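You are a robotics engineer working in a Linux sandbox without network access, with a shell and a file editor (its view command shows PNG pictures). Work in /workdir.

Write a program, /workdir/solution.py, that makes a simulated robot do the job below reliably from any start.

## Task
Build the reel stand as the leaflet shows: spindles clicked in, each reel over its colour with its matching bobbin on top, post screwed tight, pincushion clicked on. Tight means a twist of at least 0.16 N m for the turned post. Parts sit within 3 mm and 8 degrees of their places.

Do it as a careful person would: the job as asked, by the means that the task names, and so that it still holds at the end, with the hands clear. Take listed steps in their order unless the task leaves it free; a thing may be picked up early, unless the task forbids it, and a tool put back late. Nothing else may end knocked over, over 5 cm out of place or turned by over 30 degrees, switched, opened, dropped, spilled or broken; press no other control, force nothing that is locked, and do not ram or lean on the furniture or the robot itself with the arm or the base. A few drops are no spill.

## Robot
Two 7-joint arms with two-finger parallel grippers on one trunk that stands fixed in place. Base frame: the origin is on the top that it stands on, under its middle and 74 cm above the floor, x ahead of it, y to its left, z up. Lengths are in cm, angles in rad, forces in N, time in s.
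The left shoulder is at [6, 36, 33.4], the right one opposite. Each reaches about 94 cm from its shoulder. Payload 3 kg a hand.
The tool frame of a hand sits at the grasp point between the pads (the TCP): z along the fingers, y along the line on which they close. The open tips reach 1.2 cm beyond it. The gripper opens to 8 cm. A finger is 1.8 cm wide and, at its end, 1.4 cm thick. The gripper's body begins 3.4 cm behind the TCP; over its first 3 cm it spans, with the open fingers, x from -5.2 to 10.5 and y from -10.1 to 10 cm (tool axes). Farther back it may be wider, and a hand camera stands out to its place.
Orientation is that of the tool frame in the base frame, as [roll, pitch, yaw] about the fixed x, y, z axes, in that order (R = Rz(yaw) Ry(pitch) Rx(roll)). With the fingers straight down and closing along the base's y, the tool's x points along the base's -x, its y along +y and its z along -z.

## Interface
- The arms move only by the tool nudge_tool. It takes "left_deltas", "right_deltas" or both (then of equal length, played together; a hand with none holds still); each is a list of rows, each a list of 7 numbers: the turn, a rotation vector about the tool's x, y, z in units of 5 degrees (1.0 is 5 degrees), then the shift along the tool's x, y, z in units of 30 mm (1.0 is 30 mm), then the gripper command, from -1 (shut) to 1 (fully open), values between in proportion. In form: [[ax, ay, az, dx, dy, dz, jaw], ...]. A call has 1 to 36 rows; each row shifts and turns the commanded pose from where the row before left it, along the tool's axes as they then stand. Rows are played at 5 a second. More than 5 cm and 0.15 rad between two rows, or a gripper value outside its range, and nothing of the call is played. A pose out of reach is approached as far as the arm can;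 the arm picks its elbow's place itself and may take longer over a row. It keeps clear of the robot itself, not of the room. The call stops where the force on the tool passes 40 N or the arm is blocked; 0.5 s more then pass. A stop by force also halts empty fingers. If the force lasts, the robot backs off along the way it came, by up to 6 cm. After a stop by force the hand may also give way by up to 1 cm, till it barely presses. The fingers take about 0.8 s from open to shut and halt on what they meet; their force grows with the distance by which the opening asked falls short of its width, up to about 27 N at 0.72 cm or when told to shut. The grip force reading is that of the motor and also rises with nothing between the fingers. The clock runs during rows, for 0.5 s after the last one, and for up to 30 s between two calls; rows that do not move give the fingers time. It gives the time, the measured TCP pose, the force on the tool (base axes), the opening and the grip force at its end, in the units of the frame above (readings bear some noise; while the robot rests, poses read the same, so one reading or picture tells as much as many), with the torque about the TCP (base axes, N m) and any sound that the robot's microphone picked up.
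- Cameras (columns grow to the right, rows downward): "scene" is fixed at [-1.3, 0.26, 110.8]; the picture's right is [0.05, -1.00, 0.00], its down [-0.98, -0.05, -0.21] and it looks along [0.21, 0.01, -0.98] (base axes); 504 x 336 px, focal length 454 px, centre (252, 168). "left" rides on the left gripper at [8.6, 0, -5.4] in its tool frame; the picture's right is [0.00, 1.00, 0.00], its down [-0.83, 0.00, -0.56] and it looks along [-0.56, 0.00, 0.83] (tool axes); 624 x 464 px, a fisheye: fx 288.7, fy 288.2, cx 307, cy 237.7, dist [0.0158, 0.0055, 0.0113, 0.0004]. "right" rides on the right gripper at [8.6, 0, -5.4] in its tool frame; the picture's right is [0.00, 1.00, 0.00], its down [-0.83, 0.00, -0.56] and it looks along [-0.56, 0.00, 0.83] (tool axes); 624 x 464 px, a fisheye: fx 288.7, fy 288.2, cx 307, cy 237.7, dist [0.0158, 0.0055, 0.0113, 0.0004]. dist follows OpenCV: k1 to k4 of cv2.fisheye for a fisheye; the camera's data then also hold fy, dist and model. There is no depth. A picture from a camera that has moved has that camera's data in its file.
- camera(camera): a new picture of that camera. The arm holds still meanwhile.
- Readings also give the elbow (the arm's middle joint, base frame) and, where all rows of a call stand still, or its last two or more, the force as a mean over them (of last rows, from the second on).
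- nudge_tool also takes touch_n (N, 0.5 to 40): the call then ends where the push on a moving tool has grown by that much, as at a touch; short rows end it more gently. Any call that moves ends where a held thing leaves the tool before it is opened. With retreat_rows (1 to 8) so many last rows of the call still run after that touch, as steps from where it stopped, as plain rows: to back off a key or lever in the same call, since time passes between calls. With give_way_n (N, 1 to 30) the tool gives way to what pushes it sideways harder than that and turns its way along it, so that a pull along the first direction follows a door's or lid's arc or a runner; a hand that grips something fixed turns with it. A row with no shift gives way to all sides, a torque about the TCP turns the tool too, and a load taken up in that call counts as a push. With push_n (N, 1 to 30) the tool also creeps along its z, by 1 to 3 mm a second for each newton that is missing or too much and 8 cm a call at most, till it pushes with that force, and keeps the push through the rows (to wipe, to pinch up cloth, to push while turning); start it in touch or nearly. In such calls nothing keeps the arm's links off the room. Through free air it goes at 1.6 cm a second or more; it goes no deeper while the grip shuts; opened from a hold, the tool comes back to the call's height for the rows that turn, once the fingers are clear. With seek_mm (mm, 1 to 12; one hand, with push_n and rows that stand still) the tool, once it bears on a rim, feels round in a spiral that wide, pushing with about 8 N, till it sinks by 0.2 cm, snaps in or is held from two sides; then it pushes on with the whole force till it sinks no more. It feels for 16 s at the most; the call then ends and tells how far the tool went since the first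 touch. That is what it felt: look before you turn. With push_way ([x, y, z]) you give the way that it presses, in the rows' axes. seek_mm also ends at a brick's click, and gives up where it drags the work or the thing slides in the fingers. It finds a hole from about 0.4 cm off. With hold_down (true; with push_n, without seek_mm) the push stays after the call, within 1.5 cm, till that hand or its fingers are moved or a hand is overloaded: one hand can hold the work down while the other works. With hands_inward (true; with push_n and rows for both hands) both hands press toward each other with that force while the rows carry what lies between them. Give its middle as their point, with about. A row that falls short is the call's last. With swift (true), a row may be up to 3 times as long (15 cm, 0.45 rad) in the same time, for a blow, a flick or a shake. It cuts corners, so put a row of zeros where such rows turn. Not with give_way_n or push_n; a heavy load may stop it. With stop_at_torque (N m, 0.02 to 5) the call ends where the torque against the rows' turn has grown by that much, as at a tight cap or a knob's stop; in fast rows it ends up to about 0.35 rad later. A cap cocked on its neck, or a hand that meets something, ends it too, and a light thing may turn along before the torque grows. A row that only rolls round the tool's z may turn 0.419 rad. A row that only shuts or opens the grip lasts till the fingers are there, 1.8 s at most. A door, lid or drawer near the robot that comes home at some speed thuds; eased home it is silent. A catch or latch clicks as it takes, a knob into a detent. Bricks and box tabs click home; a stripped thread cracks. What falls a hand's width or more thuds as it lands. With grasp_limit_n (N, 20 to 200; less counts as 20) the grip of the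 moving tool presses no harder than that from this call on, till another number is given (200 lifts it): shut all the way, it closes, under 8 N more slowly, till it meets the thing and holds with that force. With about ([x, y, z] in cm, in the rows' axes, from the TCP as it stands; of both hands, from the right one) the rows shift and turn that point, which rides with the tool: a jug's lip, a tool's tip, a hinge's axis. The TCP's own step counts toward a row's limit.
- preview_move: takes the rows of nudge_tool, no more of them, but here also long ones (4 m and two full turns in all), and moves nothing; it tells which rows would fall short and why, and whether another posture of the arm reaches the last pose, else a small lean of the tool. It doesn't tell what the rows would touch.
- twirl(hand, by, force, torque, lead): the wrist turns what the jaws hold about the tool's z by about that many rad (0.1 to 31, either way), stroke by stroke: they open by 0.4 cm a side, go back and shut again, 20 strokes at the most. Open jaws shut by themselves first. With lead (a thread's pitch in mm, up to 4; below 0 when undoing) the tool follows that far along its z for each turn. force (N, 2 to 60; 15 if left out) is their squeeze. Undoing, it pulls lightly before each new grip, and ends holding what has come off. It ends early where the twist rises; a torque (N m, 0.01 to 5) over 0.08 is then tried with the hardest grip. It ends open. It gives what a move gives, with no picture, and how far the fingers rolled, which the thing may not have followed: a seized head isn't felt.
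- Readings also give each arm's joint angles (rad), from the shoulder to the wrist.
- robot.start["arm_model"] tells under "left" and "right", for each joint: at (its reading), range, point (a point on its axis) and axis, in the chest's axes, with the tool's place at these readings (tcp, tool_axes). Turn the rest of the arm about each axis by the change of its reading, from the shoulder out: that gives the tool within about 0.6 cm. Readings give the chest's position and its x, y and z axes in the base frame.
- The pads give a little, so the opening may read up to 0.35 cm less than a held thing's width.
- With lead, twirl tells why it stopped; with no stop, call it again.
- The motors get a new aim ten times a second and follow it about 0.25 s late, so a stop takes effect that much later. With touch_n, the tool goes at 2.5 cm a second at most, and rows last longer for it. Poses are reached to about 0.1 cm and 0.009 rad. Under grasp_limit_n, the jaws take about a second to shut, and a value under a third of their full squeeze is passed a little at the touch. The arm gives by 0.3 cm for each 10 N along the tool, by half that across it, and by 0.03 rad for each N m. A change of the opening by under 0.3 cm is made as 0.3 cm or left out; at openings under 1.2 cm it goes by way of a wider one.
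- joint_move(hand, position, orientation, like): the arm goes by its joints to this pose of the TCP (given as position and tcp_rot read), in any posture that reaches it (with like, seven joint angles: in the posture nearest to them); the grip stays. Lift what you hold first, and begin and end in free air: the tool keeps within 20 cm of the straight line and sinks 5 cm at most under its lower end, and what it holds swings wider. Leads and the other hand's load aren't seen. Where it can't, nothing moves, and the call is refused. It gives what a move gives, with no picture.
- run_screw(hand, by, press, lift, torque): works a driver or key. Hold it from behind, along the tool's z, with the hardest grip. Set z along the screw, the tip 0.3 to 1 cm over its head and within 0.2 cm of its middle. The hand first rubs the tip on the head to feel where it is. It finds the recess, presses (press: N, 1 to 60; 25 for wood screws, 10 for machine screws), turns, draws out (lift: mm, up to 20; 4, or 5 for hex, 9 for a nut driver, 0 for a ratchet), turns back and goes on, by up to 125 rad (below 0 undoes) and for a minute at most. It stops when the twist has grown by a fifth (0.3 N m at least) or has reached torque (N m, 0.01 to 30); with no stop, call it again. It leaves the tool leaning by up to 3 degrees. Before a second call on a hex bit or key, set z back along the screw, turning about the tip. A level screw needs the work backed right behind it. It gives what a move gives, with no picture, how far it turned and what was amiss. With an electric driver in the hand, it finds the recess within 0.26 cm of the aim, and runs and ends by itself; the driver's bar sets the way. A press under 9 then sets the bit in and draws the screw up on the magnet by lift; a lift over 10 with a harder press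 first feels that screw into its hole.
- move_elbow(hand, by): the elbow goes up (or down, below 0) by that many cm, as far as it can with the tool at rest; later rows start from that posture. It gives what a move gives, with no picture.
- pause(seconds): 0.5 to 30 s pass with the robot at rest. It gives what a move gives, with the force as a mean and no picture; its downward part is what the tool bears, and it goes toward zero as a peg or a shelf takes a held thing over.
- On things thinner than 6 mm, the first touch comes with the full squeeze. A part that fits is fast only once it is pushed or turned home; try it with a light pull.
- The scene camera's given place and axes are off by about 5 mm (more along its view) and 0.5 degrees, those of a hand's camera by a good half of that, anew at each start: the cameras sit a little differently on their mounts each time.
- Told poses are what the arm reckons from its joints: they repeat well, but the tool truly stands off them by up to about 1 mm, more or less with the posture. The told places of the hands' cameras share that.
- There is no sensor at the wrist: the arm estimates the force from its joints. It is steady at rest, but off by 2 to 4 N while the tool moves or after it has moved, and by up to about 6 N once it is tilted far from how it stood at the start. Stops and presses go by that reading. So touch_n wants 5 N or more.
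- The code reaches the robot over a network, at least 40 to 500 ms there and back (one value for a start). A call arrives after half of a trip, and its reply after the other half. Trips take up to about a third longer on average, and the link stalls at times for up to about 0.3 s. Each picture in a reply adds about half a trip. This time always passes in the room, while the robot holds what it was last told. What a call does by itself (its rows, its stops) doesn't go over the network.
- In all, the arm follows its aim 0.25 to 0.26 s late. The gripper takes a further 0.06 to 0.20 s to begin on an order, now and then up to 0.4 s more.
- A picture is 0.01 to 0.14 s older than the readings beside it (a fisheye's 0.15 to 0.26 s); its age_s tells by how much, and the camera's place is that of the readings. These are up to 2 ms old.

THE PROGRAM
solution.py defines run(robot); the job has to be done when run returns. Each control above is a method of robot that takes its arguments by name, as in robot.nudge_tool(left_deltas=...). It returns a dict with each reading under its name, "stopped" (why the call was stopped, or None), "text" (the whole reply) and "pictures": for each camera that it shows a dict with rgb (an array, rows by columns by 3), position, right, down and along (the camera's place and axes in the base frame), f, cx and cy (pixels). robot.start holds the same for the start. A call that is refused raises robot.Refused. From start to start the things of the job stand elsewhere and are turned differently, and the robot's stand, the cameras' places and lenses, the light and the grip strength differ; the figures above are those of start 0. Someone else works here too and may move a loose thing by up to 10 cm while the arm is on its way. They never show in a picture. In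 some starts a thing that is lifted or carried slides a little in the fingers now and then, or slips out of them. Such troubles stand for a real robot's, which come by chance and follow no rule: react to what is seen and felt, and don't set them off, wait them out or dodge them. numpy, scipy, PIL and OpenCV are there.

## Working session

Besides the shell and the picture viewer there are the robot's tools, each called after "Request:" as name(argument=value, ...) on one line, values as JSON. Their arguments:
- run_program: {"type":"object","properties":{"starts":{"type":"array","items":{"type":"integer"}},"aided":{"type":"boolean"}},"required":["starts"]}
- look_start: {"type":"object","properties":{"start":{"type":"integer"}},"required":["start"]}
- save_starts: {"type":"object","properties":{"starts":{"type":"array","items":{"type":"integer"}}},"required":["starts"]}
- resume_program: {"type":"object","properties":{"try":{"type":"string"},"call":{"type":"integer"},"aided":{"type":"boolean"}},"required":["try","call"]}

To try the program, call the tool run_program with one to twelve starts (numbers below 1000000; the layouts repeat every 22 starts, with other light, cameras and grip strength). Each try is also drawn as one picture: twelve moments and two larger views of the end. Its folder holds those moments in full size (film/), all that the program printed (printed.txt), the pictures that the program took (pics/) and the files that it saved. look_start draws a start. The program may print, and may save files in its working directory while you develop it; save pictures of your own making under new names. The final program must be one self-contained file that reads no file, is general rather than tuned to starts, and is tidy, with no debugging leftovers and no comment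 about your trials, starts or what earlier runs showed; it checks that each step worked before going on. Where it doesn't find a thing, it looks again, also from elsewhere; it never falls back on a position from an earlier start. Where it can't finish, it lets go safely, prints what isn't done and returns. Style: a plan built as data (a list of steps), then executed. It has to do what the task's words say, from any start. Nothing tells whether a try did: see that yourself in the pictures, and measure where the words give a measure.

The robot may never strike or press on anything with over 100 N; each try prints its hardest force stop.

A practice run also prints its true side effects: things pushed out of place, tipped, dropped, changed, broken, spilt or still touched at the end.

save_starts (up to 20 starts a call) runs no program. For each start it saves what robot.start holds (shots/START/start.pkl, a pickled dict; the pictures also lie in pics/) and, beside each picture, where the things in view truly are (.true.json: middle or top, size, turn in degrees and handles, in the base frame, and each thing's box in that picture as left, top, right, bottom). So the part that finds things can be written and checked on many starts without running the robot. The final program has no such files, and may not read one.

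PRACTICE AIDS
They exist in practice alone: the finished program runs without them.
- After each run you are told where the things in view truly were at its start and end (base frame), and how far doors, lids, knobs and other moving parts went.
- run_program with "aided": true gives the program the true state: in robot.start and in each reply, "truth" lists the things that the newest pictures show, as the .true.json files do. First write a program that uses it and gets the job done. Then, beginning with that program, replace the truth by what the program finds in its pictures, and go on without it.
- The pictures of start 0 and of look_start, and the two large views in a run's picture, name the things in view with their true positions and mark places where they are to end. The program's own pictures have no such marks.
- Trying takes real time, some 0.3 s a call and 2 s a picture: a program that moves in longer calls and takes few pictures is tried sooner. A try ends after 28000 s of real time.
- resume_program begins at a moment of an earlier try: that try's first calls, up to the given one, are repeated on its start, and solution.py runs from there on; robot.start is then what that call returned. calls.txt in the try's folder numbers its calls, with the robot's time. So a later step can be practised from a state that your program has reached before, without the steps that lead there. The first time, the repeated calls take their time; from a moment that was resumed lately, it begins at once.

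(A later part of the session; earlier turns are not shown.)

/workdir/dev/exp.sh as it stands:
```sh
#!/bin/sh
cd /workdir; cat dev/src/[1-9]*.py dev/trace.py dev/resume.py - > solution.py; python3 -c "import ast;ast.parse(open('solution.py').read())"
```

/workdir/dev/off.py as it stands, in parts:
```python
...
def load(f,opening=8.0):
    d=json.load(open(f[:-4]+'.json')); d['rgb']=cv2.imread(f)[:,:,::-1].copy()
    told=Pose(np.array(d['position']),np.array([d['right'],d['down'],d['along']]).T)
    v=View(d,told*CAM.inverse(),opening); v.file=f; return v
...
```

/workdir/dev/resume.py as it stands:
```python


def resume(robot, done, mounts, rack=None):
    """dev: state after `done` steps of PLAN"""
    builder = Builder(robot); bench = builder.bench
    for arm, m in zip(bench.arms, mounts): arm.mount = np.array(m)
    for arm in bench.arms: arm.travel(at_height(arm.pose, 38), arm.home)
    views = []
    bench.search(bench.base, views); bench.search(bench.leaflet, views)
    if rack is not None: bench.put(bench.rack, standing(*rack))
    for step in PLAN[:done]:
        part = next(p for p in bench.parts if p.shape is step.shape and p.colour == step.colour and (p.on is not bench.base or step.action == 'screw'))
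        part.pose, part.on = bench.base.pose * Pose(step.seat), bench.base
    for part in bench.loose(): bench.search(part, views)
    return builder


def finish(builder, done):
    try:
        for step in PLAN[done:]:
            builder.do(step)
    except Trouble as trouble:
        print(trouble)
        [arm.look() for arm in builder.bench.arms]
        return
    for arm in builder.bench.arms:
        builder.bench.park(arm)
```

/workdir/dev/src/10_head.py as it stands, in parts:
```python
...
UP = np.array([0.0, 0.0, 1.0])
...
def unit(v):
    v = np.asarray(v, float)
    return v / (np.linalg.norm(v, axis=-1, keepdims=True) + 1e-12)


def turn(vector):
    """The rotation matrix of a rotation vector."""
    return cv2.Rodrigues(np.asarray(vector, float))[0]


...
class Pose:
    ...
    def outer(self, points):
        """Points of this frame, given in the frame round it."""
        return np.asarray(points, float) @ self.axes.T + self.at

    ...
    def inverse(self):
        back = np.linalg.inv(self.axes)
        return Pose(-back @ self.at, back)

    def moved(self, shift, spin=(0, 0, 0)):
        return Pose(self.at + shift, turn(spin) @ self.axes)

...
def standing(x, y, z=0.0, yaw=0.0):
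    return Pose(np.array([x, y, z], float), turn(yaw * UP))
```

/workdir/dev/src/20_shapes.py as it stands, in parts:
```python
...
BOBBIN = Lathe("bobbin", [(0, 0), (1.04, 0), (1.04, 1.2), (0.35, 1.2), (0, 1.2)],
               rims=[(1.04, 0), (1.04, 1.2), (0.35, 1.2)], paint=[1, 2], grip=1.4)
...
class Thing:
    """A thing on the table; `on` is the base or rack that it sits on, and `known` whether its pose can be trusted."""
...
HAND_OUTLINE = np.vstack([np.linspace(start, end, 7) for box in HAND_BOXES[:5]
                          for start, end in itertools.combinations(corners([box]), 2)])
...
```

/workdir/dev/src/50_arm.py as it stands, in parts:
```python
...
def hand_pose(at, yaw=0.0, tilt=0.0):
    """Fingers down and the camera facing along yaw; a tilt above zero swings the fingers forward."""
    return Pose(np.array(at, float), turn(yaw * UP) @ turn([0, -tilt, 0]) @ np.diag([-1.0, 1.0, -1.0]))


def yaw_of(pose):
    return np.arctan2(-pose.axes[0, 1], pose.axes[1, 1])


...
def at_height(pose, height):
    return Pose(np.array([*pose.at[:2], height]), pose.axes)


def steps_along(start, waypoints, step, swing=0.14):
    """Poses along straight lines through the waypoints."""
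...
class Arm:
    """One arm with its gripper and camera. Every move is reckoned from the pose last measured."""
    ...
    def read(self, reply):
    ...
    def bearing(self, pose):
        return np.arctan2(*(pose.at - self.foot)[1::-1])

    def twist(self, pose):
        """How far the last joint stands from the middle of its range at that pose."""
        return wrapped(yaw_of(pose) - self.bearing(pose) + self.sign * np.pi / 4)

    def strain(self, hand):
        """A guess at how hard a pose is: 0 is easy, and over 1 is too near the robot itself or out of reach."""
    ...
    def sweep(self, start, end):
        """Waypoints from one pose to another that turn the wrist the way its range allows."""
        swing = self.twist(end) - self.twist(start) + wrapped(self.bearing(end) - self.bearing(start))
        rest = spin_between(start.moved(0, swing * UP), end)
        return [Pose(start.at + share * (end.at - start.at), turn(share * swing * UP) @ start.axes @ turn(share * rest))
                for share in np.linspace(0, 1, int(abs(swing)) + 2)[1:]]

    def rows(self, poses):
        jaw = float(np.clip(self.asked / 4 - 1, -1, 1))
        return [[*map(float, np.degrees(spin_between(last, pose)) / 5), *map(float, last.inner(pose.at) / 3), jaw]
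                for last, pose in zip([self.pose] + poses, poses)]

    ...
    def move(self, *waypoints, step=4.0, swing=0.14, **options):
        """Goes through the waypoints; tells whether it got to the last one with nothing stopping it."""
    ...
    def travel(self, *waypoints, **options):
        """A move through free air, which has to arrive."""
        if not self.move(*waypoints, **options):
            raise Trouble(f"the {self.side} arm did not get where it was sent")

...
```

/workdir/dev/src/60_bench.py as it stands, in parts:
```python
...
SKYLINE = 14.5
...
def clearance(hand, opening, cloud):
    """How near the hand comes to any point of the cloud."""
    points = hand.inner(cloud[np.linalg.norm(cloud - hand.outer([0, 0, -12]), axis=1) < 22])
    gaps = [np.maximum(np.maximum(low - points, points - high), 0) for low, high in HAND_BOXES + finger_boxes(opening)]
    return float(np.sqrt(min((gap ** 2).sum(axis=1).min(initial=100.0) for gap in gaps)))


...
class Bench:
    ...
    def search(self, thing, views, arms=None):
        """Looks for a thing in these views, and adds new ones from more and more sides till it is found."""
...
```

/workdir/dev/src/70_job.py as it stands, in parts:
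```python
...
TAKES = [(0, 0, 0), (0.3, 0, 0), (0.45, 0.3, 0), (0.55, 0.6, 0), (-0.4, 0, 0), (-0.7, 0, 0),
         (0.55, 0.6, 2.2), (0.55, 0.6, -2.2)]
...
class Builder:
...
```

```bash
cd /workdir && for s in 45 49 53; do echo == $s; grep -m1 -B4 -A14 'TROUBLE.*not in the fingers' data/r027/s$s/log.txt | cut -c1-210; done; grep -H SLID data/r027/s*/log.txt
```

```text
== 45
   [208.9] l [ 33.63 -26.51  12.23] err [ 0.02 -0.    0.05] f [-0.4 -0.5  0.5] tz -0.03 w 2.28   
   [210.7] l [ 33.6  -26.5    9.11] err [-0.01  0.01 -0.09] f [-1.3 -1.5  0.7] tz 0.07 w 2.28 {'touch_n': 8}  
   [211.9] l [ 33.61 -26.5    9.14] err [0.01 0.   0.03] f [-1.7 -1.4  0.8] tz 0.06 w 0.6   
   [213.4] l [ 33.63 -26.47  11.67] err [0.02 0.03 0.03] f [-0.7 -2.3 -0.1] tz -0.04 w 0.0  stopped in row 4 (left hand): the held thing left the tool; the commanded pose is now the  
TROUBLE spindle clicked into the green socket the spindle is not in the fingers
   [218.9] l [39.85 52.05 42.07] err [-0.15  0.05  0.07] f [-1.4 -1.4  0.7] tz -0.02 w 0.0   
   [221.8] r [ 33.54 -26.46  21.04] err [-0.09  0.02  0.04] f [ 0.9  0.6 -0.9] tz 0.19 w 8.01   
   [227.1] r [ 33.62 -26.39  20.98] err [-0.01  0.09 -0.02] f [-0.3 -1.  -0.2] tz -0.01 w 8.01   
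   [232.7] r [ 33.64 -26.53  21.03] err [ 0.01 -0.05  0.03] f [2.1 0.3 0.2] tz 0.17 w 8.01   
DUMP 0 spindle [ 33.626 -26.479   3.13 ]
find spindle 3 None [ 58.9  -17.31  -0.  ] [25.27  9.17 -3.13] 0.5
   [244.0] r [ 39.95 -52.1   41.88] err [-0.05 -0.1  -0.12] f [ 0.7  1.3 -1.1] tz -0.1 w 8.01   
   [246.9] l [36.07 29.99 26.92] err [ 0.07 -0.01 -0.08] f [-0.3 -1.7 -0.8] tz -0.14 w 0.0   
   [252.3] l [ 31.98 -13.93  26.91] err [-0.02  0.07 -0.09] f [-0.7 -1.3  1.2] tz -0.01 w 0.0   
   [258.2] l [39.95 52.06 41.74] err [-0.05  0.06 -0.26] f [-2.2 -2.9  1.4] tz 0.0 w 0.0   
   [261.8] r [ 36.11 -30.05  26.96] err [ 0.11 -0.05 -0.04] f [ 0.5 -0.8 -0.2] tz 0.23 w 8.01   
   [266.4] r [31.91 14.03 26.87] err [-0.09  0.03 -0.13] f [ 1.5 -1.9 -1.2] tz 0.12 w 8.01   
find spindle 7 None [ 58.9  -17.31  -0.  ] [25.27  9.17 -3.13] 0.5
find spindle 4 None [ 31.52 -24.75  -0.  ] [-2.11  1.73 -3.13] 0.61
== 49
   [98.7] l [ 34.99 -22.7    9.24] err [ 0.05 -0.01  0.04] f [ 0.6 -1.4  2.1] tz 0.13 w 2.3 {'touch_n': 8}  
   [99.7] l [ 34.99 -22.7    9.25] err [0.   0.   0.01] f [ 0.7 -1.4  2.2] tz 0.13 w 0.59   
   [101.1] l [ 34.92 -22.71  11.65] err [-0.07 -0.01 -0.1 ] f [ 2.8  0.3 -0.7] tz -0.01 w 0.58   
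   [101.9] l [ 34.97 -22.73  12.73] err [  5.96 -22.53 -10.42] f [ 0.7 -1.1 -0.9] tz -0.05 w 0.0  stopped in row 1 (left hand): the held thing left the tool; the commanded pose is now the  
TROUBLE spindle clicked into the pink socket the spindle is not in the fingers
   [107.2] l [40.05 52.01 42.11] err [0.05 0.01 0.11] f [ 0.7 -2.   0.4] tz 0.12 w 0.0   
   [110.1] r [ 34.91 -22.76  20.83] err [-0.06 -0.   -0.17] f [-1.  -0.4  3.3] tz 0.13 w 8.0   
   [115.4] r [ 34.92 -22.77  21.04] err [-0.05 -0.01  0.04] f [-0.4 -2.6  2.9] tz 0.04 w 8.0   
   [120.9] r [ 34.95 -22.77  20.99] err [-0.02 -0.01 -0.01] f [-1.4 -1.1  1.2] tz 0.2 w 8.0   
DUMP 0 spindle [ 34.968 -22.759   4.08 ]
find spindle 3 None [ 55.52 -31.54  -0.  ] [20.55 -8.78 -4.08] 0.51
   [130.0] r [ 40.09 -52.12  41.88] err [ 0.09 -0.12 -0.12] f [-1.  -1.6  1.5] tz 0.14 w 8.0   
   [132.9] l [36.07 29.96 26.86] err [ 0.07 -0.04 -0.14] f [ 0.2  0.6 -0.3] tz -0.11 w 0.0   
   [137.5] l [ 31.92 -14.06  26.92] err [-0.08 -0.06 -0.08] f [ 0.8  2.5 -0.1] tz -0.02 w 0.0   
   [143.5] l [40.02 52.01 42.24] err [0.02 0.01 0.24] f [-1.4 -0.9  1.6] tz -0.11 w 0.0   
   [146.5] r [ 36.09 -29.94  27.  ] err [0.09 0.06 0.  ] f [ 0.  -2.7  3. ] tz 0.08 w 8.0   
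   [151.1] r [31.89 14.13 26.86] err [-0.11  0.13 -0.14] f [ 0.1 -1.3  2.5] tz 0.16 w 8.0   
find spindle 7 None [29.84 15.88 -0.  ] [-5.13 38.64 -4.08] 0.52
   [160.1] r [29.81 15.85 15.73] err [-0.03 -0.03  0.03] f [-1.7 -1.2  1.6] tz 0.11 w 2.25   
== 53
   [477.2] l [ 18.32 -13.29   1.4 ] err [ 0.03 -0.02  0.  ] f [1.8 0.5 1.1] tz 0.21 w 3.81 {'touch_n': 8}  
   [478.4] l [ 18.32 -13.29   1.41] err [0.   0.   0.01] f [1.9 0.5 1.1] tz 0.2 w 1.98   
   [479.8] l [ 18.29 -13.27   3.89] err [-0.03  0.02 -0.02] f [1.7 0.8 0.4] tz -0.06 w 1.98   
   [482.7] l [30.84 -5.42 15.9 ] err [-5.66 -3.6  -0.01] f [-0.1  0.6  0.2] tz -0.03 w 0.0  stopped in row 9 (left hand): the held thing left the tool; the commanded pose is now the  heard: thud
TROUBLE green bobbin on its spindle the green bobbin is not in the fingers
   [487.4] l [30.86 -5.39 21.  ] err [0.02 0.01 0.  ] f [ 1.2 -0.5  0.4] tz -0.02 w 8.01   
   [493.1] l [30.87 -5.39 21.04] err [0.03 0.01 0.04] f [ 0.7 -0.9 -0.3] tz 0.12 w 8.01   
   [498.4] l [30.85 -5.37 21.  ] err [0.01 0.03 0.  ] f [1.6 0.1 1.1] tz 0.12 w 8.01   
DUMP 0 green bobbin [30.843 -5.404 14.49 ]
find green bobbin 3 None [26.7  -9.36 -0.  ] [ -4.15  -3.96 -14.49] 0.84
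   [504.3] l [26.13 -9.33 15.68] err [ 0.03  0.03 -0.02] f [3.5 0.2 1.4] tz 0.02 w 3.78   
find green bobbin 1 2.0 [26.64 -9.35  0.  ] [-0.05  0.01  0.  ] 0.9
find blue bobbin 1 11.0 [ 18.77 -26.    -0.  ] [0. 0. 0.] 0.0
   [511.5] l [26.08 -9.37  4.46] err [-0.02 -0.01  0.66] f [ 2.8  0.1 -0.8] tz 0.01 w 3.78 {'touch_n': 12} stopped in row 3 (left hand): the arm was blocked (arm near the robot's body); the command 
   [516.6] l [40.01 52.04 42.01] err [0.01 0.04 0.01] f [ 1.9  0.6 -0.4] tz 0.02 w 3.78   
   [523.2] r [25.97 -9.44 15.56] err [-0.07 -0.09 -0.14] f [1.2 0.3 0.1] tz 0.04 w 3.81   
find green bobbin 1 2.0 [26.76 -9.42  0.  ] [ 0.12 -0.07  0.  ] 0.89
find blue bobbin 1 11.0 [ 18.77 -26.    -0.  ] [0. 0. 0.] 0.0
   [529.9] r [25.99 -9.37  3.83] err [-0.05 -0.02  0.03] f [ 0.8 -0.8  0.6] tz -0.01 w 3.81 {'touch_n': 12}  
data/r027/s46/log.txt:SLID [-0.014 -0.017  0.047] [-0.45  -0.006 -0.893] 0.69
data/r027/s48/log.txt:SLID [-0.374  0.059  0.352] [-0.549 -0.002 -0.836] 0.89
data/r027/s52/log.txt:SLID [ 0.442 -0.139 -0.203] [-0.54   0.006 -0.841] 0.69
data/r027/s53/log.txt:SLID [ 0.403  0.04  -0.053] [-0.003  0.002 -1.   ] 0.89
data/r027/s53/log.txt:SLID [0.059 0.068 1.418] [-0.011 -0.002 -1.   ] 0.97
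data/r027/s54/log.txt:SLID [0.369 0.045 0.014] [ 0.002  0.007 -1.   ] 0.89
```

```bash
cd /workdir && df -h /workdir | tail -1; for s in 44 47 51 50; do echo == $s; awk '{print $4}' data/r027/s$s/calls.txt | uniq -c | tail -6 | tr '\n' ' '; grep -v preview data/r027/s$s/calls.txt | tail -7 | head -3; grep mount data/r027/s$s/log.txt; grep 'find base\|find leaflet' data/r027/s$s/log.txt | tail -2;  done; grep -B3 -A8 SLID data/r027/s53/log.txt | cut -c1-200
```

```text
/dev/vda        252G  4.1G   78G   6% /
== 44
      4 nudge_tool     288 preview_move       1 pause       1 camera       1 pause       1 camera 407 423.6 s nudge_tool
408 424.8 s nudge_tool
409 426.3 s nudge_tool
mount [ 0.231  0.319  0.718 -0.005 -0.    -0.005] 0.19772671507447062 5
mount [-0.004  0.214 -0.635 -0.     0.001 -0.005] 0.21854450484844187 5
find base 4 None [26.4  -1.93 -0.  ] [ 0.03  0.56 -0.  ] 0.79
find leaflet 4 None [ 48.09 -10.1    0.  ] [0.46 0.59 0.  ] 0.91
== 47
      4 nudge_tool     252 preview_move       1 pause       1 camera       1 pause       1 camera 634 782.5 s nudge_tool
635 783.7 s nudge_tool
636 785.2 s nudge_tool
mount [ 0.31  -0.181  0.088 -0.003  0.     0.002] 0.19482164403585178 5
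mount [-0.173  0.072  0.414 -0.007  0.002  0.   ] 0.2016000423643014 5
find base 4 None [26.11 -0.39 -0.  ] [ 0.42 -0.26 -0.  ] 0.8
find leaflet 4 None [47.49 -7.39 -0.  ] [ 0.43 -1.11  0.  ] 0.91
== 51
      4 nudge_tool     288 preview_move       1 pause       1 camera       1 pause       1 camera 375 540.0 s nudge_tool
376 541.2 s nudge_tool
377 542.8 s nudge_tool
mount [-0.174  0.129 -0.715 -0.003 -0.001  0.001] 0.2206295436516194 5
mount [-0.077 -0.141  0.001 -0.011 -0.    -0.003] 0.16691454147594093 5
find base 4 None [30.19  1.04  0.  ] [ 0.19 -0.09  0.  ] 0.8
find leaflet 4 None [42.98 -2.33  0.  ] [ 0.33 -0.57  0.  ] 0.9
== 50
      1 pause       1 camera       1 pause       1 camera       1 pause       1 camera 485 569.9 s nudge_tool
486 570.9 s pause
487 571.0 s camera
mount [ 0.112 -0.008 -0.276 -0.007 -0.001 -0.006] 0.1915485982804031 5
mount [-0.052  0.024  0.2   -0.002  0.004  0.004] 0.17301747228601452 5
find base 4 None [22.29 -0.52 -0.  ] [ 0.13  0.06 -0.  ] 0.79
find leaflet 4 None [40.78  1.5  -0.  ] [ 0.09  0.04 -0.  ] 0.87
   [750.9] r [30.18  3.95 16.39] err [0.01 0.02 0.  ] f [0.3 0.5 0.5] tz -0.07 w 2.95 {'touch_n': 12}  
refit base [-0.02  0.01  0.01] 0.73
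held [ 0.025 -0.007  4.24 ] [-0.12   0.044  0.27 ] [-0.061 -0.008 -0.998] 0.46
SLID [ 0.403  0.04  -0.053] [-0.003  0.002 -1.   ] 0.89
   [754.0] r [29.76  3.96 15.12] err [-0.01  0.01 -0.02] f [ 0.7 -0.4 -0.3] tz -0.07 w 2.95 {'touch_n': 8}  
   [755.9] r [29.77  3.95 14.32] err [ 0.   -0.   -0.02] f [ 0.8 -0.9  0.3] tz -0.14 w 2.95 {'touch_n': 7}  
   [759.7] r [29.74  3.91  7.92] err [-0.03 -0.04 -0.02] f [ 1.9  0.5 -0.4] tz 0.02 w 2.95 {'touch_n': 7}  
engaged at [-0.03 -0.04  0.08] (0, 0)
   [760.7] r [29.74  3.91  7.92] err [0. 0. 0.] f [ 1.8  0.6 -0.3] tz -0.01 w 4.16   
   [761.9] r [29.72  3.9  11.27] err [-0.02 -0.01  0.03] f [1.2 0.4 0.3] tz -0.1 w 4.16   
refit base [-0.02 -0.03  0.01] 0.67
DONE purple reel on its spindle [-0.02 -0.02 -0.  ] 0.84
--
   [785.0] r [29.94  9.89 16.4 ] err [0.04 0.   0.05] f [0.6 0.6 0.5] tz 0.0 w 2.88 {'touch_n': 12}  
refit base [ 0.01 -0.01 -0.01] 0.73
held [-0.018  0.002  4.19 ] [-0.103  0.065 -0.052] [ 0.037 -0.012 -0.999] 0.31
SLID [0.059 0.068 1.418] [-0.011 -0.002 -1.   ] 0.97
   [788.2] r [29.93  9.91 16.55] err [-0.03 -0.03 -0.01] f [ 1.5  0.1 -0.4] tz 0.01 w 2.88 {'touch_n': 8}  
   [790.0] r [29.96 10.01 15.76] err [ 0.    0.07 -0.  ] f [-0.9  0.4  1.2] tz 0.05 w 2.88 {'touch_n': 7}  
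   [793.8] r [29.93  9.89  9.35] err [-0.03 -0.05 -0.01] f [ 1.  -1.2  0.2] tz -0.1 w 2.88 {'touch_n': 7}  
engaged at [-0.03 -0.05  0.09] (0, 0)
   [794.9] r [29.93  9.88  9.34] err [ 0.   -0.01 -0.01] f [ 1.1 -1.2  0.3] tz -0.08 w 4.09   
   [796.1] r [29.96  9.79 12.37] err [ 0.03 -0.09  0.03] f [ 0.3 -0.3  0. ] tz -0.13 w 4.09   
refit base [-0.03 -0.04  0.01] 0.68
DONE blue reel on its spindle [-0.   -0.02 -0.03] 0.85
```

```bash
cd /workdir && sh dev/exp.sh <<'EOF'
def run(robot):
    for side in ('left','right'):
        arm=Arm(robot,side)
        if arm.opening>0 and arm.pose.at[2]<10: break
    print(side,arm.pose.at,yaw_of(arm.pose),robot.start[f'{side}_joint angles'],robot.start[f'{side}_elbow'])
    def pv(way):
        poses=steps_along(arm.pose,way,4.0,0.14)
        t=robot.preview_move(**{f'{side}_deltas':arm.rows(poses)})['text']
        print([p.at.round(1).tolist() for p in way],len(poses),t[:500])
    z=SKYLINE+arm.pose.at[2]-2.5
    pv([at_height(arm.pose,z)])
    pv([at_height(arm.pose,z-5)])
    away=unit((arm.pose.at-arm.foot*[1,-1,1])*[1,1,0])
    pv([at_height(arm.pose,z).moved(3*away)])
    pv([at_height(arm.pose,z), Pose(np.array([30,0,z]),arm.pose.axes)])
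    pv([Pose(np.array([30,0,z]),arm.pose.axes)])
    pv(arm.sweep(at_height(arm.pose,z),hand_pose([30,0,z],0)))
EOF
```

```text
(no output)
```

Request:
resume_program(try="027_start44", call=409, aided=true)

```text
start 44: the program ran to its end; ended at 427 s after 6 calls; force stops 0; side effects: ss reel green is still touched; picture: runs/028_start44/film.png
truly, at the start (base frame, cm): stepped base middle [26.5, -1.9, 2.4], turned -114.0 degrees; red reel middle [40.7, 17.8, 2.3], turned -166.0 degrees; red bobbin middle [13.9, -24.8, 0.6], turned -168.0 degrees; yellow reel middle [17.5, 18.3, 2.3], turned 157.0 degrees; yellow bobbin middle [18.3, -20.3, 0.6], turned -160.0 degrees; green reel middle [20.8, 35.1, 2.3], turned 166.0 degrees; green bobbin middle [26.2, -19.7, 0.6], turned 176.0 degrees; blue reel middle [20.6, 24.7, 2.3], turned -166.0 degrees; blue bobbin middle [28.7, -27.2, 0.6], turned 178.0 degrees; purple reel middle [30.9, 17.6, 2.3], turned 175.0 degrees; purple bobbin middle [24.3, -24.4, 0.6], turned 160.0 degrees; pink reel middle [27.4, 25.0, 2.3], turned 155.0 degrees; pink bobbin middle [42.9, -8.8, 0.6], turned 161.0 degrees; spindle middle [36.3, -23.2, 5.4], turned -163.0 degrees; spindle middle [37.5, -27.2, 5.4], turned -163.0 degrees; spindle middle [38.8, -31.3, 5.4], turned -163.0 degrees
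truly, at the end (base frame, cm): stepped base middle [26.4, -1.9, 2.4], turned -114.0 degrees; red reel middle [40.7, 17.8, 2.3], turned -166.0 degrees; red bobbin middle [13.9, -24.8, 0.6], turned -168.0 degrees; yellow reel middle [17.5, 18.3, 2.3], turned 157.0 degrees; yellow bobbin middle [18.3, -20.3, 0.6], turned -160.0 degrees; green reel middle [27.9, 33.9, 4.7], turned 157.0 degrees; green bobbin middle [26.2, -19.7, 0.6], turned 176.0 degrees; blue reel middle [20.6, 24.7, 2.3], turned -166.0 degrees; blue bobbin middle [28.7, -27.2, 0.6], turned 178.0 degrees; purple reel middle [30.9, 17.6, 2.3], turned 175.0 degrees; purple bobbin middle [24.3, -24.4, 0.6], turned 160.0 degrees; pink reel middle [27.4, 25.0, 2.3], turned 155.0 degrees; pink bobbin middle [42.9, -8.8, 0.6], turned 161.0 degrees; spindle middle [33.3, 6.3, 8.2], turned -136.0 degrees; spindle middle [30.9, 0.8, 8.2], turned -146.0 degrees; spindle middle [28.4, -4.7, 8.2], turned -151.0 degrees
right [27.87 33.99  6.68] 1.9616106168601783 [0.567, 1.356, 1.161, 1.288, -1.239, 1.257, -0.206] [28.58, -12.7, 36.9]
[[27.9, 34.0, 18.7]] 3 right hand would fall short: row 1, 2, 3 (row 1: the arm would meet the other arm; short by 0.4 cm and 0.0 rad; no clear posture reaches the last pose from here; it does with the tool turned by [0.105, 0.244, 0.0] rad about the base axes)
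[[27.9, 34.0, 13.7]] 2 right hand would fall short: row 2 (row 2: the arm would meet the other arm; short by 3.4 cm and 0.0 rad; no clear posture reaches the last pose from here; it does with the tool turned by [0.105, 0.244, 0.0] rad about the base axes)
[[30.9, 33.7, 18.7]] 4 every row is in reach
[[27.9, 34.0, 18.7], [30.0, 0.0, 18.7]] 12 right hand would fall short: row 1, 2, 3 (row 1: the arm would meet the other arm; short by 0.4 cm and 0.0 rad; another posture of the arm reaches the last pose)
[[30.0, 0.0, 18.7]] 10 every row is in reach
[[28.9, 17.0, 18.7], [30.0, 0.0, 18.7]] 16 every row is in reach
```

Request:
resume_program(try="027_start51", call=377, aided=true)

```text
start 51: the program ran to its end; ended at 545 s after 6 calls; force stops 0; side effects: ss bobbin green is still touched; picture: runs/029_start51/film.png
truly, at the start (base frame, cm): stepped base middle [30.2, 1.0, 2.4], turned -106.0 degrees; red reel middle [14.9, 12.7, 2.3], turned -177.0 degrees; yellow reel middle [16.8, 5.7, 2.3], turned -161.0 degrees; yellow bobbin middle [26.9, -35.4, 0.6], turned -159.0 degrees; green reel middle [22.0, 35.9, 2.3], turned -164.0 degrees; blue reel middle [30.3, 35.3, 2.3], turned 153.0 degrees; blue bobbin middle [28.2, -29.0, 0.6], turned 160.0 degrees; purple reel middle [24.2, 20.3, 2.3], turned -178.0 degrees; pink reel middle [21.1, 30.6, 2.3], turned -179.0 degrees; spindle middle [34.4, -22.0, 5.4], turned 176.0 degrees; spindle middle [34.1, -26.2, 5.4], turned 176.0 degrees; spindle middle [33.8, -30.4, 5.4], turned 176.0 degrees; spindle middle [38.6, -22.3, 5.4], turned 176.0 degrees; spindle middle [38.3, -26.5, 5.4], turned 176.0 degrees; spindle middle [38.0, -30.7, 5.4], turned 176.0 degrees; turned post middle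 [34.0, 23.6, 3.5], turned -171.0 degrees
truly, at the end (base frame, cm): stepped base middle [30.2, 1.0, 2.4], turned -105.0 degrees; red reel middle [35.8, 10.1, 8.3], turned 159.0 degrees; red bobbin middle [19.0, -34.6, 0.6], turned -155.0 degrees; yellow reel middle [34.2, 4.3, 8.3], turned 176.0 degrees; yellow bobbin middle [26.9, -35.4, 0.6], turned -159.0 degrees; green reel middle [32.6, -1.5, 8.3], turned 176.0 degrees; green bobbin middle [14.4, -18.8, 3.1], turned -165.0 degrees; blue bobbin middle [28.2, -29.0, 0.6], turned 160.0 degrees; purple reel middle [24.2, 20.3, 2.3], turned -178.0 degrees; purple bobbin middle [16.3, -29.9, 0.6], turned 154.0 degrees; spindle middle [26.8, 0.1, 5.8], turned -151.0 degrees; spindle middle [28.4, 5.9, 5.8], turned -143.0 degrees; spindle middle [30.0, 11.7, 5.8], turned -136.0 degrees; spindle middle [32.6, -1.5, 8.2], turned -172.0 degrees; spindle middle [34.2, 4.3, 8.2], turned -165.0 degrees; spindle middle [35.8, 10.1, 8.2], turned -158.0 degrees
left [ 14.4  -18.77   3.9 ] -2.221592653589793 [-1.073, -0.667, 2.541, 2.133, 0.726, 0.553, -1.295] [-1.79, 11.89, 53.99]
[[14.4, -18.8, 15.9]] 3 left hand would fall short: row 2, 3 (row 2: the arm would meet the other arm; short by 1.8 cm and 0.0 rad; no clear posture reaches the last pose from here; it does with the tool turned by [-0.157, -0.209, 0.0] rad about the base axes)
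[[14.4, -18.8, 10.9]] 2 left hand would fall short: row 2 (row 2: the arm would meet the other arm; short by 0.7 cm and 0.0 rad; no clear posture reaches the last pose from here; it does with the tool turned by [-0.157, -0.209, 0.0] rad about the base axes)
[[15.7, -16.1, 15.9]] 4 every row is in reach
[[14.4, -18.8, 15.9], [30.0, 0.0, 15.9]] 10 left hand would fall short: row 2, 3 (row 2: the arm would meet the other arm; short by 1.8 cm and 0.0 rad; another posture of the arm reaches the last pose)
[[30.0, 0.0, 15.9]] 7 every row is in reach
[[19.6, -12.5, 15.9], [24.8, -6.3, 15.9], [30.0, 0.0, 15.9]] 18 every row is in reach
```

```bash
cd /workdir && cat > tmp/t2.py <<'EOF'
exec(open('/workdir/dev/off.py').read())
class R: pass
r=R(); r.start=pickle.load(open('shots/6/start.pkl','rb'))
b=Builder(r); bench=b.bench
print([a.foot for a in bench.arms])
part=Thing(BOBBIN,'red',standing(14.2,-28.1))
others=[Thing(BOBBIN,'x',standing(*p)) for p in [(20.2,-29.8),(25.4,-27.5),(21.8,-18.8)]]
cloud=np.vstack([t.pose.outer(t.shape.cloud) for t in others])
arm=bench.arms[0]
for lean,ahead,beside in TAKES+[(0.7,0.6,0),(0.8,0.8,0),(0.7,0.8,2.2),(0.7,0.8,-2.2)]:
    height=max(1.4,1.35+0.6*abs(lean)); hold=hand_pose([-ahead,-beside,height],0,lean).inverse(); opening=min(BOBBIN.width+1.7+2*abs(beside),8)
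    res=[]
    for spin in np.arange(0,2*np.pi,np.pi/24):
        hand=part.pose*Pose(np.zeros(3),turn(spin*UP))*hold.inverse()
        o=hand.outer(HAND_OUTLINE); other=arm.foot*[1,-1,1]
        res.append((round(arm.strain(hand),2),round(yaw_of(hand),2),round(clearance(hand,opening,cloud),2),round(np.linalg.norm((o-other)[:,:2],axis=1).min(),1),round(np.linalg.norm((hand.outer([0,0,-23])-other)[:2]),1),round(arm.twist(hand),2)))
    print(lean,ahead,beside,[tuple(map(float,x)) for x in sorted(res)[:3]])
EOF
python3 tmp/t2.py; ls runs/008_start6 runs/009_start4; head -c 1500 runs/008_start6/printed.txt;  head -c 2500 runs/009_start4/printed.txt
```

```text
[array([ 6., 36.,  0.]), array([  6., -36.,   0.])]
0 0 0 [(3.44, -2.36, 1.74, 5.9, 11.4, -0.13), (3.51, -2.49, 2.11, 5.8, 11.4, -0.26), (3.56, -2.23, 1.53, 5.8, 11.4, 0.0)]
0.3 0 0 [(2.2, -2.36, 1.55, 7.5, 18.2, -0.13), (2.25, -2.49, 1.85, 7.4, 18.2, -0.26), (2.28, -2.23, 1.35, 7.4, 18.1, 0.0)]
0.45 0.3 0 [(1.56, -2.36, 0.11, 8.7, 21.7, -0.13), (1.59, -2.49, 0.36, 8.7, 21.7, -0.26), (1.61, -2.23, 0.09, 8.6, 21.6, 0.0)]
0.55 0.6 0 [(1.17, -2.36, 0.0, 9.7, 24.0, -0.13), (1.2, -2.49, 0.02, 9.6, 24.0, -0.27), (1.22, -2.23, 0.0, 9.6, 23.9, -0.0)]
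-0.4 0 0 [(2.9, -0.13, 2.49, 6.5, 18.4, 2.1), (2.9, 1.57, 1.66, 6.5, 18.7, -2.48), (3.15, -0.0, 2.49, 6.2, 18.9, 2.23)]
-0.7 0 0 [(2.21, 1.7, 1.59, 7.5, 23.4, -2.35), (2.24, -0.13, 0.55, 7.4, 23.7, 2.1), (2.52, 1.57, 1.68, 7.0, 24.2, -2.48)]
0.55 0.6 2.2 [(1.16, -2.36, 0.0, 9.7, 24.1, -0.11), (1.19, -2.49, 0.0, 9.6, 24.2, -0.25), (1.21, -2.23, 0.0, 9.6, 23.9, 0.02)]
0.55 0.6 -2.2 [(1.17, -2.36, 0.66, 9.7, 24.1, -0.15), (1.19, -2.49, 1.46, 9.6, 24.0, -0.28), (1.22, -2.23, 0.0, 9.6, 24.2, -0.03)]
0.7 0.6 0 [(0.83, -2.36, 0.0, 10.7, 26.8, -0.13), (0.85, -2.49, 0.02, 10.7, 26.8, -0.27), (0.87, -2.23, 0.0, 10.6, 26.7, -0.0)]
0.8 0.8 0 [(0.58, -2.36, 0.0, 11.7, 28.7, -0.14), (0.6, -2.49, 0.02, 11.6, 28.6, -0.27), (0.61, -2.23, 0.0, 11.5, 28.6, -0.01)]
0.7 0.8 2.2 [(0.77, -2.36, 0.0, 11.0, 27.1, -0.12), (0.79, -2.49, 0.0, 10.9, 27.2, -0.25), (0.81, -2.23, 0.0, 10.8, 26.9, 0.02)]
0.7 0.8 -2.2 [(0.77, -2.36, 0.59, 10.9, 27.1, -0.16), (0.79, -2.49, 1.27, 10.9, 26.9, -0.29), (0.81, -2.23, 0.0, 10.8, 27.2, -0.03)]
runs/008_start6:
calls.txt
film
film.png
pics
printed.txt
solution.py

runs/009_start4:
calls.txt
film
film.png
pics
printed.txt
solution.py
   [2.5] r [ 32.07 -55.03  35.96] err [ 0.07 -0.03 -0.04] [0.001 0.    0.001] f [-0.7 -1.2 -2.2] w 8.0   
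   [6.9] l [31.87 55.01 36.13] err [-0.13  0.01  0.13] [-0.002  0.    -0.001] f [ 0.5 -0.1 -1.3] w 8.0   
   [9.1] r [ 26.08 -26.97  25.99] err [ 0.08  0.03 -0.01] [-0.01   0.     0.001] f [ 1.5 -3.6 -0.1] w 8.0   
   [12.0] r [26.02 -7.94 25.97] err [ 0.02  0.06 -0.03] [-0.007 -0.001  0.002] f [ 1.5 -3.1  0.5] w 8.0   
   [17.2] r [34.68  4.4  17.01] err [ 0.03 -0.06  0.01] [-0.004 -0.003  0.001] f [ 0.2 -1.8 -2.3] w 8.0   
   [20.5] r [34.74  4.42 13.98] err [ 0.09 -0.04 -0.02] [-0.006 -0.002  0.004] f [ 0.9 -1.9 -2.3] w 8.0   
   [23.9] r [34.7   4.42 16.96] err [ 0.05 -0.04 -0.04] [-0.005  0.     0.004] f [-0.3 -1.3 -3.8] w 8.0   
   [27.2] r [34.67  4.36 16.94] err [ 0.02 -0.1  -0.06] [-0.005 -0.001  0.005] f [ 0.  -1.9 -1.6] w 8.0   
   [30.5] r [34.67  4.35 19.95] err [ 0.02 -0.11 -0.05] [ 0.001 -0.     0.009] f [ 1.3  1.3 -3.7] w 8.0   
mount [-0.048 -0.285  0.146 -0.003  0.    -0.002] 0.20717540317047767 near only (array([-0.098, -0.258,  0.151, -0.001,  0.004, -0.008]), 0.23191235578467045)
[34.377  4.306  0.017] -1.7009115908409067 0.9436977505683899
[34.374  4.301  0.013] -1.7023781525348458 0.9575127363204956
[34.392  4.317  0.014] -1.7018552198415524 0.9251901507377625
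[34.383  4.328 -0.003] -1.7011260907338275 0.9666751027107239
[34.378  4.299  0.009] -1.7014310026657669 0.9116588830947876
[34.403  4.317  0.022] -1.7022776772644765 0.8848597407341003
[34.372  4.318  0.   ] -1.7026065103065293 0.9413707852363586
   [38.2] r [ 32.09 -55.05  36.04] err [ 0.09 -0.05  0.04] [ 0.003  0.003 -0.005] f [ 1.2 -1.2 -1.7] w 8.0   
   [40.5] l [25.89 27.04 26.09] err [-0.11  0.04  0.09] [ 0.003 -0.002  0.001] f [-0.1  0.9 -1. ] w 8.0   
   [43.4] l [25.89  7.97 26.07] err [-0.11 -0.03  0.07] [ 0.005 -0.002  0.   ] f [ 0.   1.1 -1.2] w 8.0   
   [47.6] l [34.15  5.03 17.08] err [-0.05 -0.01  0.08] [0.003 0.    0.001] f [-0.2  0.6 -1.9] w 8.0   
   [50.9] l [34.19  5.1  14.1 ] err [-0.01  0.06  0.1 ] [-0.     0.004  0.001] f [ 0.2  0.1 -0.8] w 8.0   
   [54.2] l [34.14  5.11 17.13] err [-0.06  0.07  0.13] [-0.001  0.004 -0.003] f [ 0.7  0.4 -1.7] w 8.0   
   [57.5] l [34.14  5.09 17.08] err [-0.06  0.05  0.08] [-0.002 -0.001 -0.009] f [ 0.7  0.5 -2.3] w 8.0   
   [60.8] l [34.14  5.08 20.07] err [-0.06  0.04  0.07] [ 0.002 -0.003 -0.002] f [ 0.2  1.4 -1.4] w 8.0   
mount [-0.401 -0.037 -0.043 -0.008 -0.005  0.006] 0.2499024633218069 near only (array([-
```

```bash
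cd /workdir && sh dev/exp.sh <<'EOF'
import re
def run(robot):
    L,R=Arm(robot,'left'),Arm(robot,'right')
    for arm in (L,R): arm.travel(at_height(arm.pose,38),arm.home)
    def least(arm,foot,bearing,lean,dyaw,z,roll=0):
        out=np.array([np.cos(bearing),np.sin(bearing),0])
        def hp(r,zz):
            h=hand_pose(foot+r*out+zz*UP,bearing+np.pi+dyaw+(np.pi if lean<0 else 0),lean)
            return h.moved(0,-roll*out)
        way=arm.sweep(arm.pose,hp(28,20))+[hp(20,z)]
        poses=steps_along(arm.pose,way,25,0.9); n=len(poses)
        radii=np.linspace(15,10.5,36-n)
        t=robot.preview_move(**{f'{arm.side}_deltas':arm.rows(poses+[hp(r,z) for r in radii])})['text']
        m=re.search(r'\(row (\d+): ([^;]*); short by ([\d.]+)',t)
        if not m: return 'all'
        k=int(m[1])-n-1
        return (f'{radii[k]+float(m[3]):.1f}' if k>=0 else f'early{k}')+':'+m[2].replace('the arm would meet ','')[:14]
    b=np.arctan2(7.9,8.2)
    for lean,z in ((0.45,1.62),(0.55,1.68),(0.6,2.3),(0.65,2.8),(-0.8,1.65),(-0.92,1.65)):
        print('other',lean,[least(L,R.foot,b,lean,d,z) for d in (-0.4,-0.2,0,0.2,0.4)])
    for lean,z in ((0.55,1.68),(-0.92,1.65)):
        print('own',lean,[least(R,R.foot,b,lean,d,z) for d in (-0.4,0,0.4)])
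    for bb in (0.3,0.55,0.77,1.0,1.3):
        print('bearing',bb,least(L,R.foot,bb,0.55,0,1.68),least(L,R.foot,bb,-0.92,0,1.65))
    for roll in (-0.15,0.15): print('roll',roll,[least(L,R.foot,b,0.55,d,1.68,roll) for d in (-0.3,0,0.3)])
    for home in ([20,-75,42],[50,-36,50],[-5,-80,42]):
        R.move(*R.sweep(R.pose,hand_pose(home,R.bearing(Pose(np.array(home,float)))+np.pi/4)))
        print(home,R.reply['right_joint angles'][:3],least(L,R.foot,b,0.55,0,1.68),least(L,R.foot,b,-0.92,0,1.65),least(L,R.foot,b,0.0,0,1.68))
EOF
```

```text
(no output)
```

Request:
run_program(starts=[50], aided=true)

```text
start 50: the program ran to its end; ended at 23 s after 66 calls; force stops 0; side effects: none; picture: runs/030_start50/film.png
truly, at the start (base frame, cm): stepped base middle [22.2, -0.6, 2.4], turned -64.0 degrees; red reel middle [32.6, 25.8, 2.3], turned 173.0 degrees; red bobbin middle [14.2, -28.1, 0.6], turned -157.0 degrees; yellow reel middle [12.3, 18.9, 2.3], turned 154.0 degrees; yellow bobbin middle [26.7, -34.7, 0.6], turned 165.0 degrees; green reel middle [21.9, 35.4, 2.3], turned 157.0 degrees; green bobbin middle [15.1, -19.8, 0.6], turned 149.0 degrees; blue reel middle [32.2, 35.5, 2.3], turned 149.0 degrees; blue bobbin middle [25.4, -27.5, 0.6], turned 147.0 degrees; purple reel middle [22.0, 20.0, 2.3], turned 157.0 degrees; purple bobbin middle [20.2, -29.8, 0.6], turned 162.0 degrees; pink reel middle [24.1, 29.0, 2.3], turned 163.0 degrees; pink bobbin middle [21.8, -18.8, 0.6], turned -170.0 degrees; spindle middle [31.8, -19.9, 5.4], turned -175.0 degrees; spindle middle [32.2, -24.1, 5.4], turned -175.0 degrees; spindle middle [32.5, -28.3, 5.4], turned -175.0 degrees
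truly, at the end (base frame, cm): stepped base middle [22.2, -0.6, 2.4], turned -64.0 degrees; red reel middle [32.6, 25.8, 2.3], turned 173.0 degrees; red bobbin middle [14.2, -28.1, 0.6], turned -157.0 degrees; yellow reel middle [12.3, 18.9, 2.3], turned 154.0 degrees; yellow bobbin middle [26.7, -34.7, 0.6], turned 165.0 degrees; green reel middle [21.9, 35.4, 2.3], turned 157.0 degrees; green bobbin middle [15.1, -19.8, 0.6], turned 149.0 degrees; blue reel middle [32.2, 35.5, 2.3], turned 149.0 degrees; blue bobbin middle [25.4, -27.5, 0.6], turned 147.0 degrees; purple reel middle [22.0, 20.0, 2.3], turned 157.0 degrees; purple bobbin middle [20.2, -29.8, 0.6], turned 162.0 degrees; pink reel middle [24.1, 29.0, 2.3], turned 163.0 degrees; pink bobbin middle [21.8, -18.8, 0.6], turned -170.0 degrees; spindle middle [31.8, -19.9, 5.4], turned -175.0 degrees; spindle middle [32.2, -24.1, 5.4], turned -175.0 degrees; spindle middle [32.5, -28.3, 5.4], turned -175.0 degrees
other 0.45 ['13.5:the other arm', '13.4:the other arm', '13.1:the other arm', '13.4:the other arm', "13.5:the robot's bo"]
other 0.55 ['13.1:the other arm', '12.5:the other arm', '12.5:the other arm', '12.6:the other arm', "12.9:the robot's bo"]
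other 0.6 ['12.6:the other arm', "12.4:the robot's bo", '12.1:the other arm', "12.4:the robot's bo", "12.6:the robot's bo"]
other 0.65 ['12.3:the other arm', '12.1:the other arm', '11.9:the other arm', '12.1:the other arm', "12.2:the robot's bo"]
other -0.8 ["13.8:the robot's bo", "13.7:the robot's bo", "13.5:the robot's bo", "13.7:the robot's bo", "13.7:the robot's bo"]
other -0.92 ["12.6:the robot's bo", "12.4:the robot's bo", "12.4:the robot's bo", "12.5:the robot's bo", "12.6:the robot's bo"]
own 0.55 ['13.2:joint 4, 7 at ', '14.0:joint 4, 7 at ', '15.9:joint 4, 7 at ']
own -0.92 ["12.7:the robot's bo", "12.4:the robot's bo", "12.7:the robot's bo"]
bearing 0.3 12.2:the robot's bo 12.0:the robot's bo
bearing 0.55 12.3:the other arm 12.2:the robot's bo
bearing 0.77 12.5:the other arm 12.4:the robot's bo
bearing 1.0 12.5:the robot's bo 12.3:the robot's bo
bearing 1.3 early-2:the robot's bo early-5:the robot's bo
roll -0.15 ["12.6:the robot's bo", '12.5:the other arm', '12.9:the other arm']
roll 0.15 ['12.9:the other arm', '12.5:the other arm', "12.7:the robot's bo"]
[20, -75, 42] [-0.49, -0.569, -0.597] 12.5:the other arm 12.4:the robot's bo 15.7:the robot's bo
[50, -36, 50] [0.091, -0.374, -0.077] 12.5:the other arm 12.4:the robot's bo 15.7:the robot's bo
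[-5, -80, 42] [-0.649, -0.649, -0.927] 12.5:the other arm 12.4:the robot's bo 15.7:the other arm
```

```bash
cd /workdir && python3 - <<'EOF'
import re,glob
for f in sorted(glob.glob('data/r027/s*/log.txt')):
    out=[]
    for l in open(f):
        m=re.match(r'find (.*?) (\d+) (11.0|12.0|None) \[(.*?)\] \[(.*?)\] ([\d.]+)',l)
        if m:
            d=[float(x) for x in m[5].split()]; p=[float(x) for x in m[4].split()]
            if float(m[6])>0.5 and (d[0]**2+d[1]**2)**.5>1.3 and abs(p[0]-d[0])+abs(p[1]-d[1])>1: out.append(f'{m[1]} n{m[2]} w{m[3]} at{p[:2]} d{d[:2]} s{m[6]}')
        if l.startswith('TROUBLE') and 'no way' not in l and 'no hand' not in l: out.append('   !'+l[8:].strip()[-45:])
    print(f[10:13]); print('\n'.join(out[:14]))
EOF
```

```text
s44

s45
   !reen socket the spindle is not in the fingers
spindle n4 wNone at[31.52, -24.75] d[-2.11, 1.73] s0.61
   ! green socket the spindle is not where it was
spindle n3 wNone at[42.51, -7.93] d[11.0, 16.82] s0.59
   ! green socket the spindle is not where it was
spindle n4 wNone at[31.62, -21.87] d[-10.89, -13.94] s0.62
spindle n1 w12.0 at[42.7, -10.99] d[11.07, 10.88] s0.51
   ! green socket the spindle is not where it was
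spindle n3 wNone at[33.79, 13.96] d[2.17, 35.83] s0.53
   ! green socket the spindle is not where it was
spindle n3 wNone at[42.56, -1.42] d[8.76, -15.38] s0.59
   ! green socket the spindle is not where it was
spindle n3 wNone at[33.53, -35.32] d[-9.03, -33.91] s0.54
   ! green socket the spindle is not where it was
s46
post n1 w11.0 at[34.35, 16.29] d[-0.11, -4.91] s0.51
green bobbin n1 w12.0 at[13.09, -5.31] d[-1.75, 5.61] s0.89
   ! spindle the green bobbin is not where it was
s47
leaflet n2 wNone at[47.06, -6.28] d[-0.52, 1.44] s0.9
   !ts spindle the green reel is not where it was
   !ts spindle the red bobbin is not where it was
s48
post n1 w11.0 at[30.92, 16.47] d[-8.56, -3.02] s0.73
post n1 w11.0 at[39.46, 19.54] d[8.53, 3.08] s0.76
purple reel n1 w12.0 at[17.01, 16.73] d[-3.66, 5.59] s0.81
   !s spindle the purple reel is not where it was
s49
leaflet n2 wNone at[47.86, -8.85] d[0.55, 1.73] s0.89
   !pink socket the spindle is not in the fingers
spindle n3 wNone at[55.52, -31.54] d[20.55, -8.78] s0.51
spindle n7 wNone at[29.84, 15.88] d[-5.13, 38.64] s0.52
   !e pink socket the spindle is not where it was
spindle n3 wNone at[6.0, 26.93] d[-23.84, 11.05] s0.56
s50

s51
green reel n1 w12.0 at[27.93, 29.02] d[6.0, -6.96] s0.68
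   !ts spindle the green reel is not where it was
s52
   ! the pink socket the rack is not where it was
   ! is no room for the fingers at the red bobbin
s53
post n1 w11.0 at[29.43, 14.55] d[-10.23, -6.49] s0.52
   !pindle the green bobbin is not in the fingers
green bobbin n3 wNone at[26.7, -9.36] d[-4.15, -3.96] s0.84
s54
green bobbin n1 w12.0 at[18.3, -3.65] d[4.54, 3.43] s0.89
   ! spindle the green bobbin is not where it was
   ! set on the stud the post is not where it was
   ! set on the stud the post is not where it was
   ! set on the stud the post is not where it was
s55
leaflet n2 wNone at[42.51, -6.99] d[0.5, 2.91] s0.87
   !e post the red pincushion is not where it was
```

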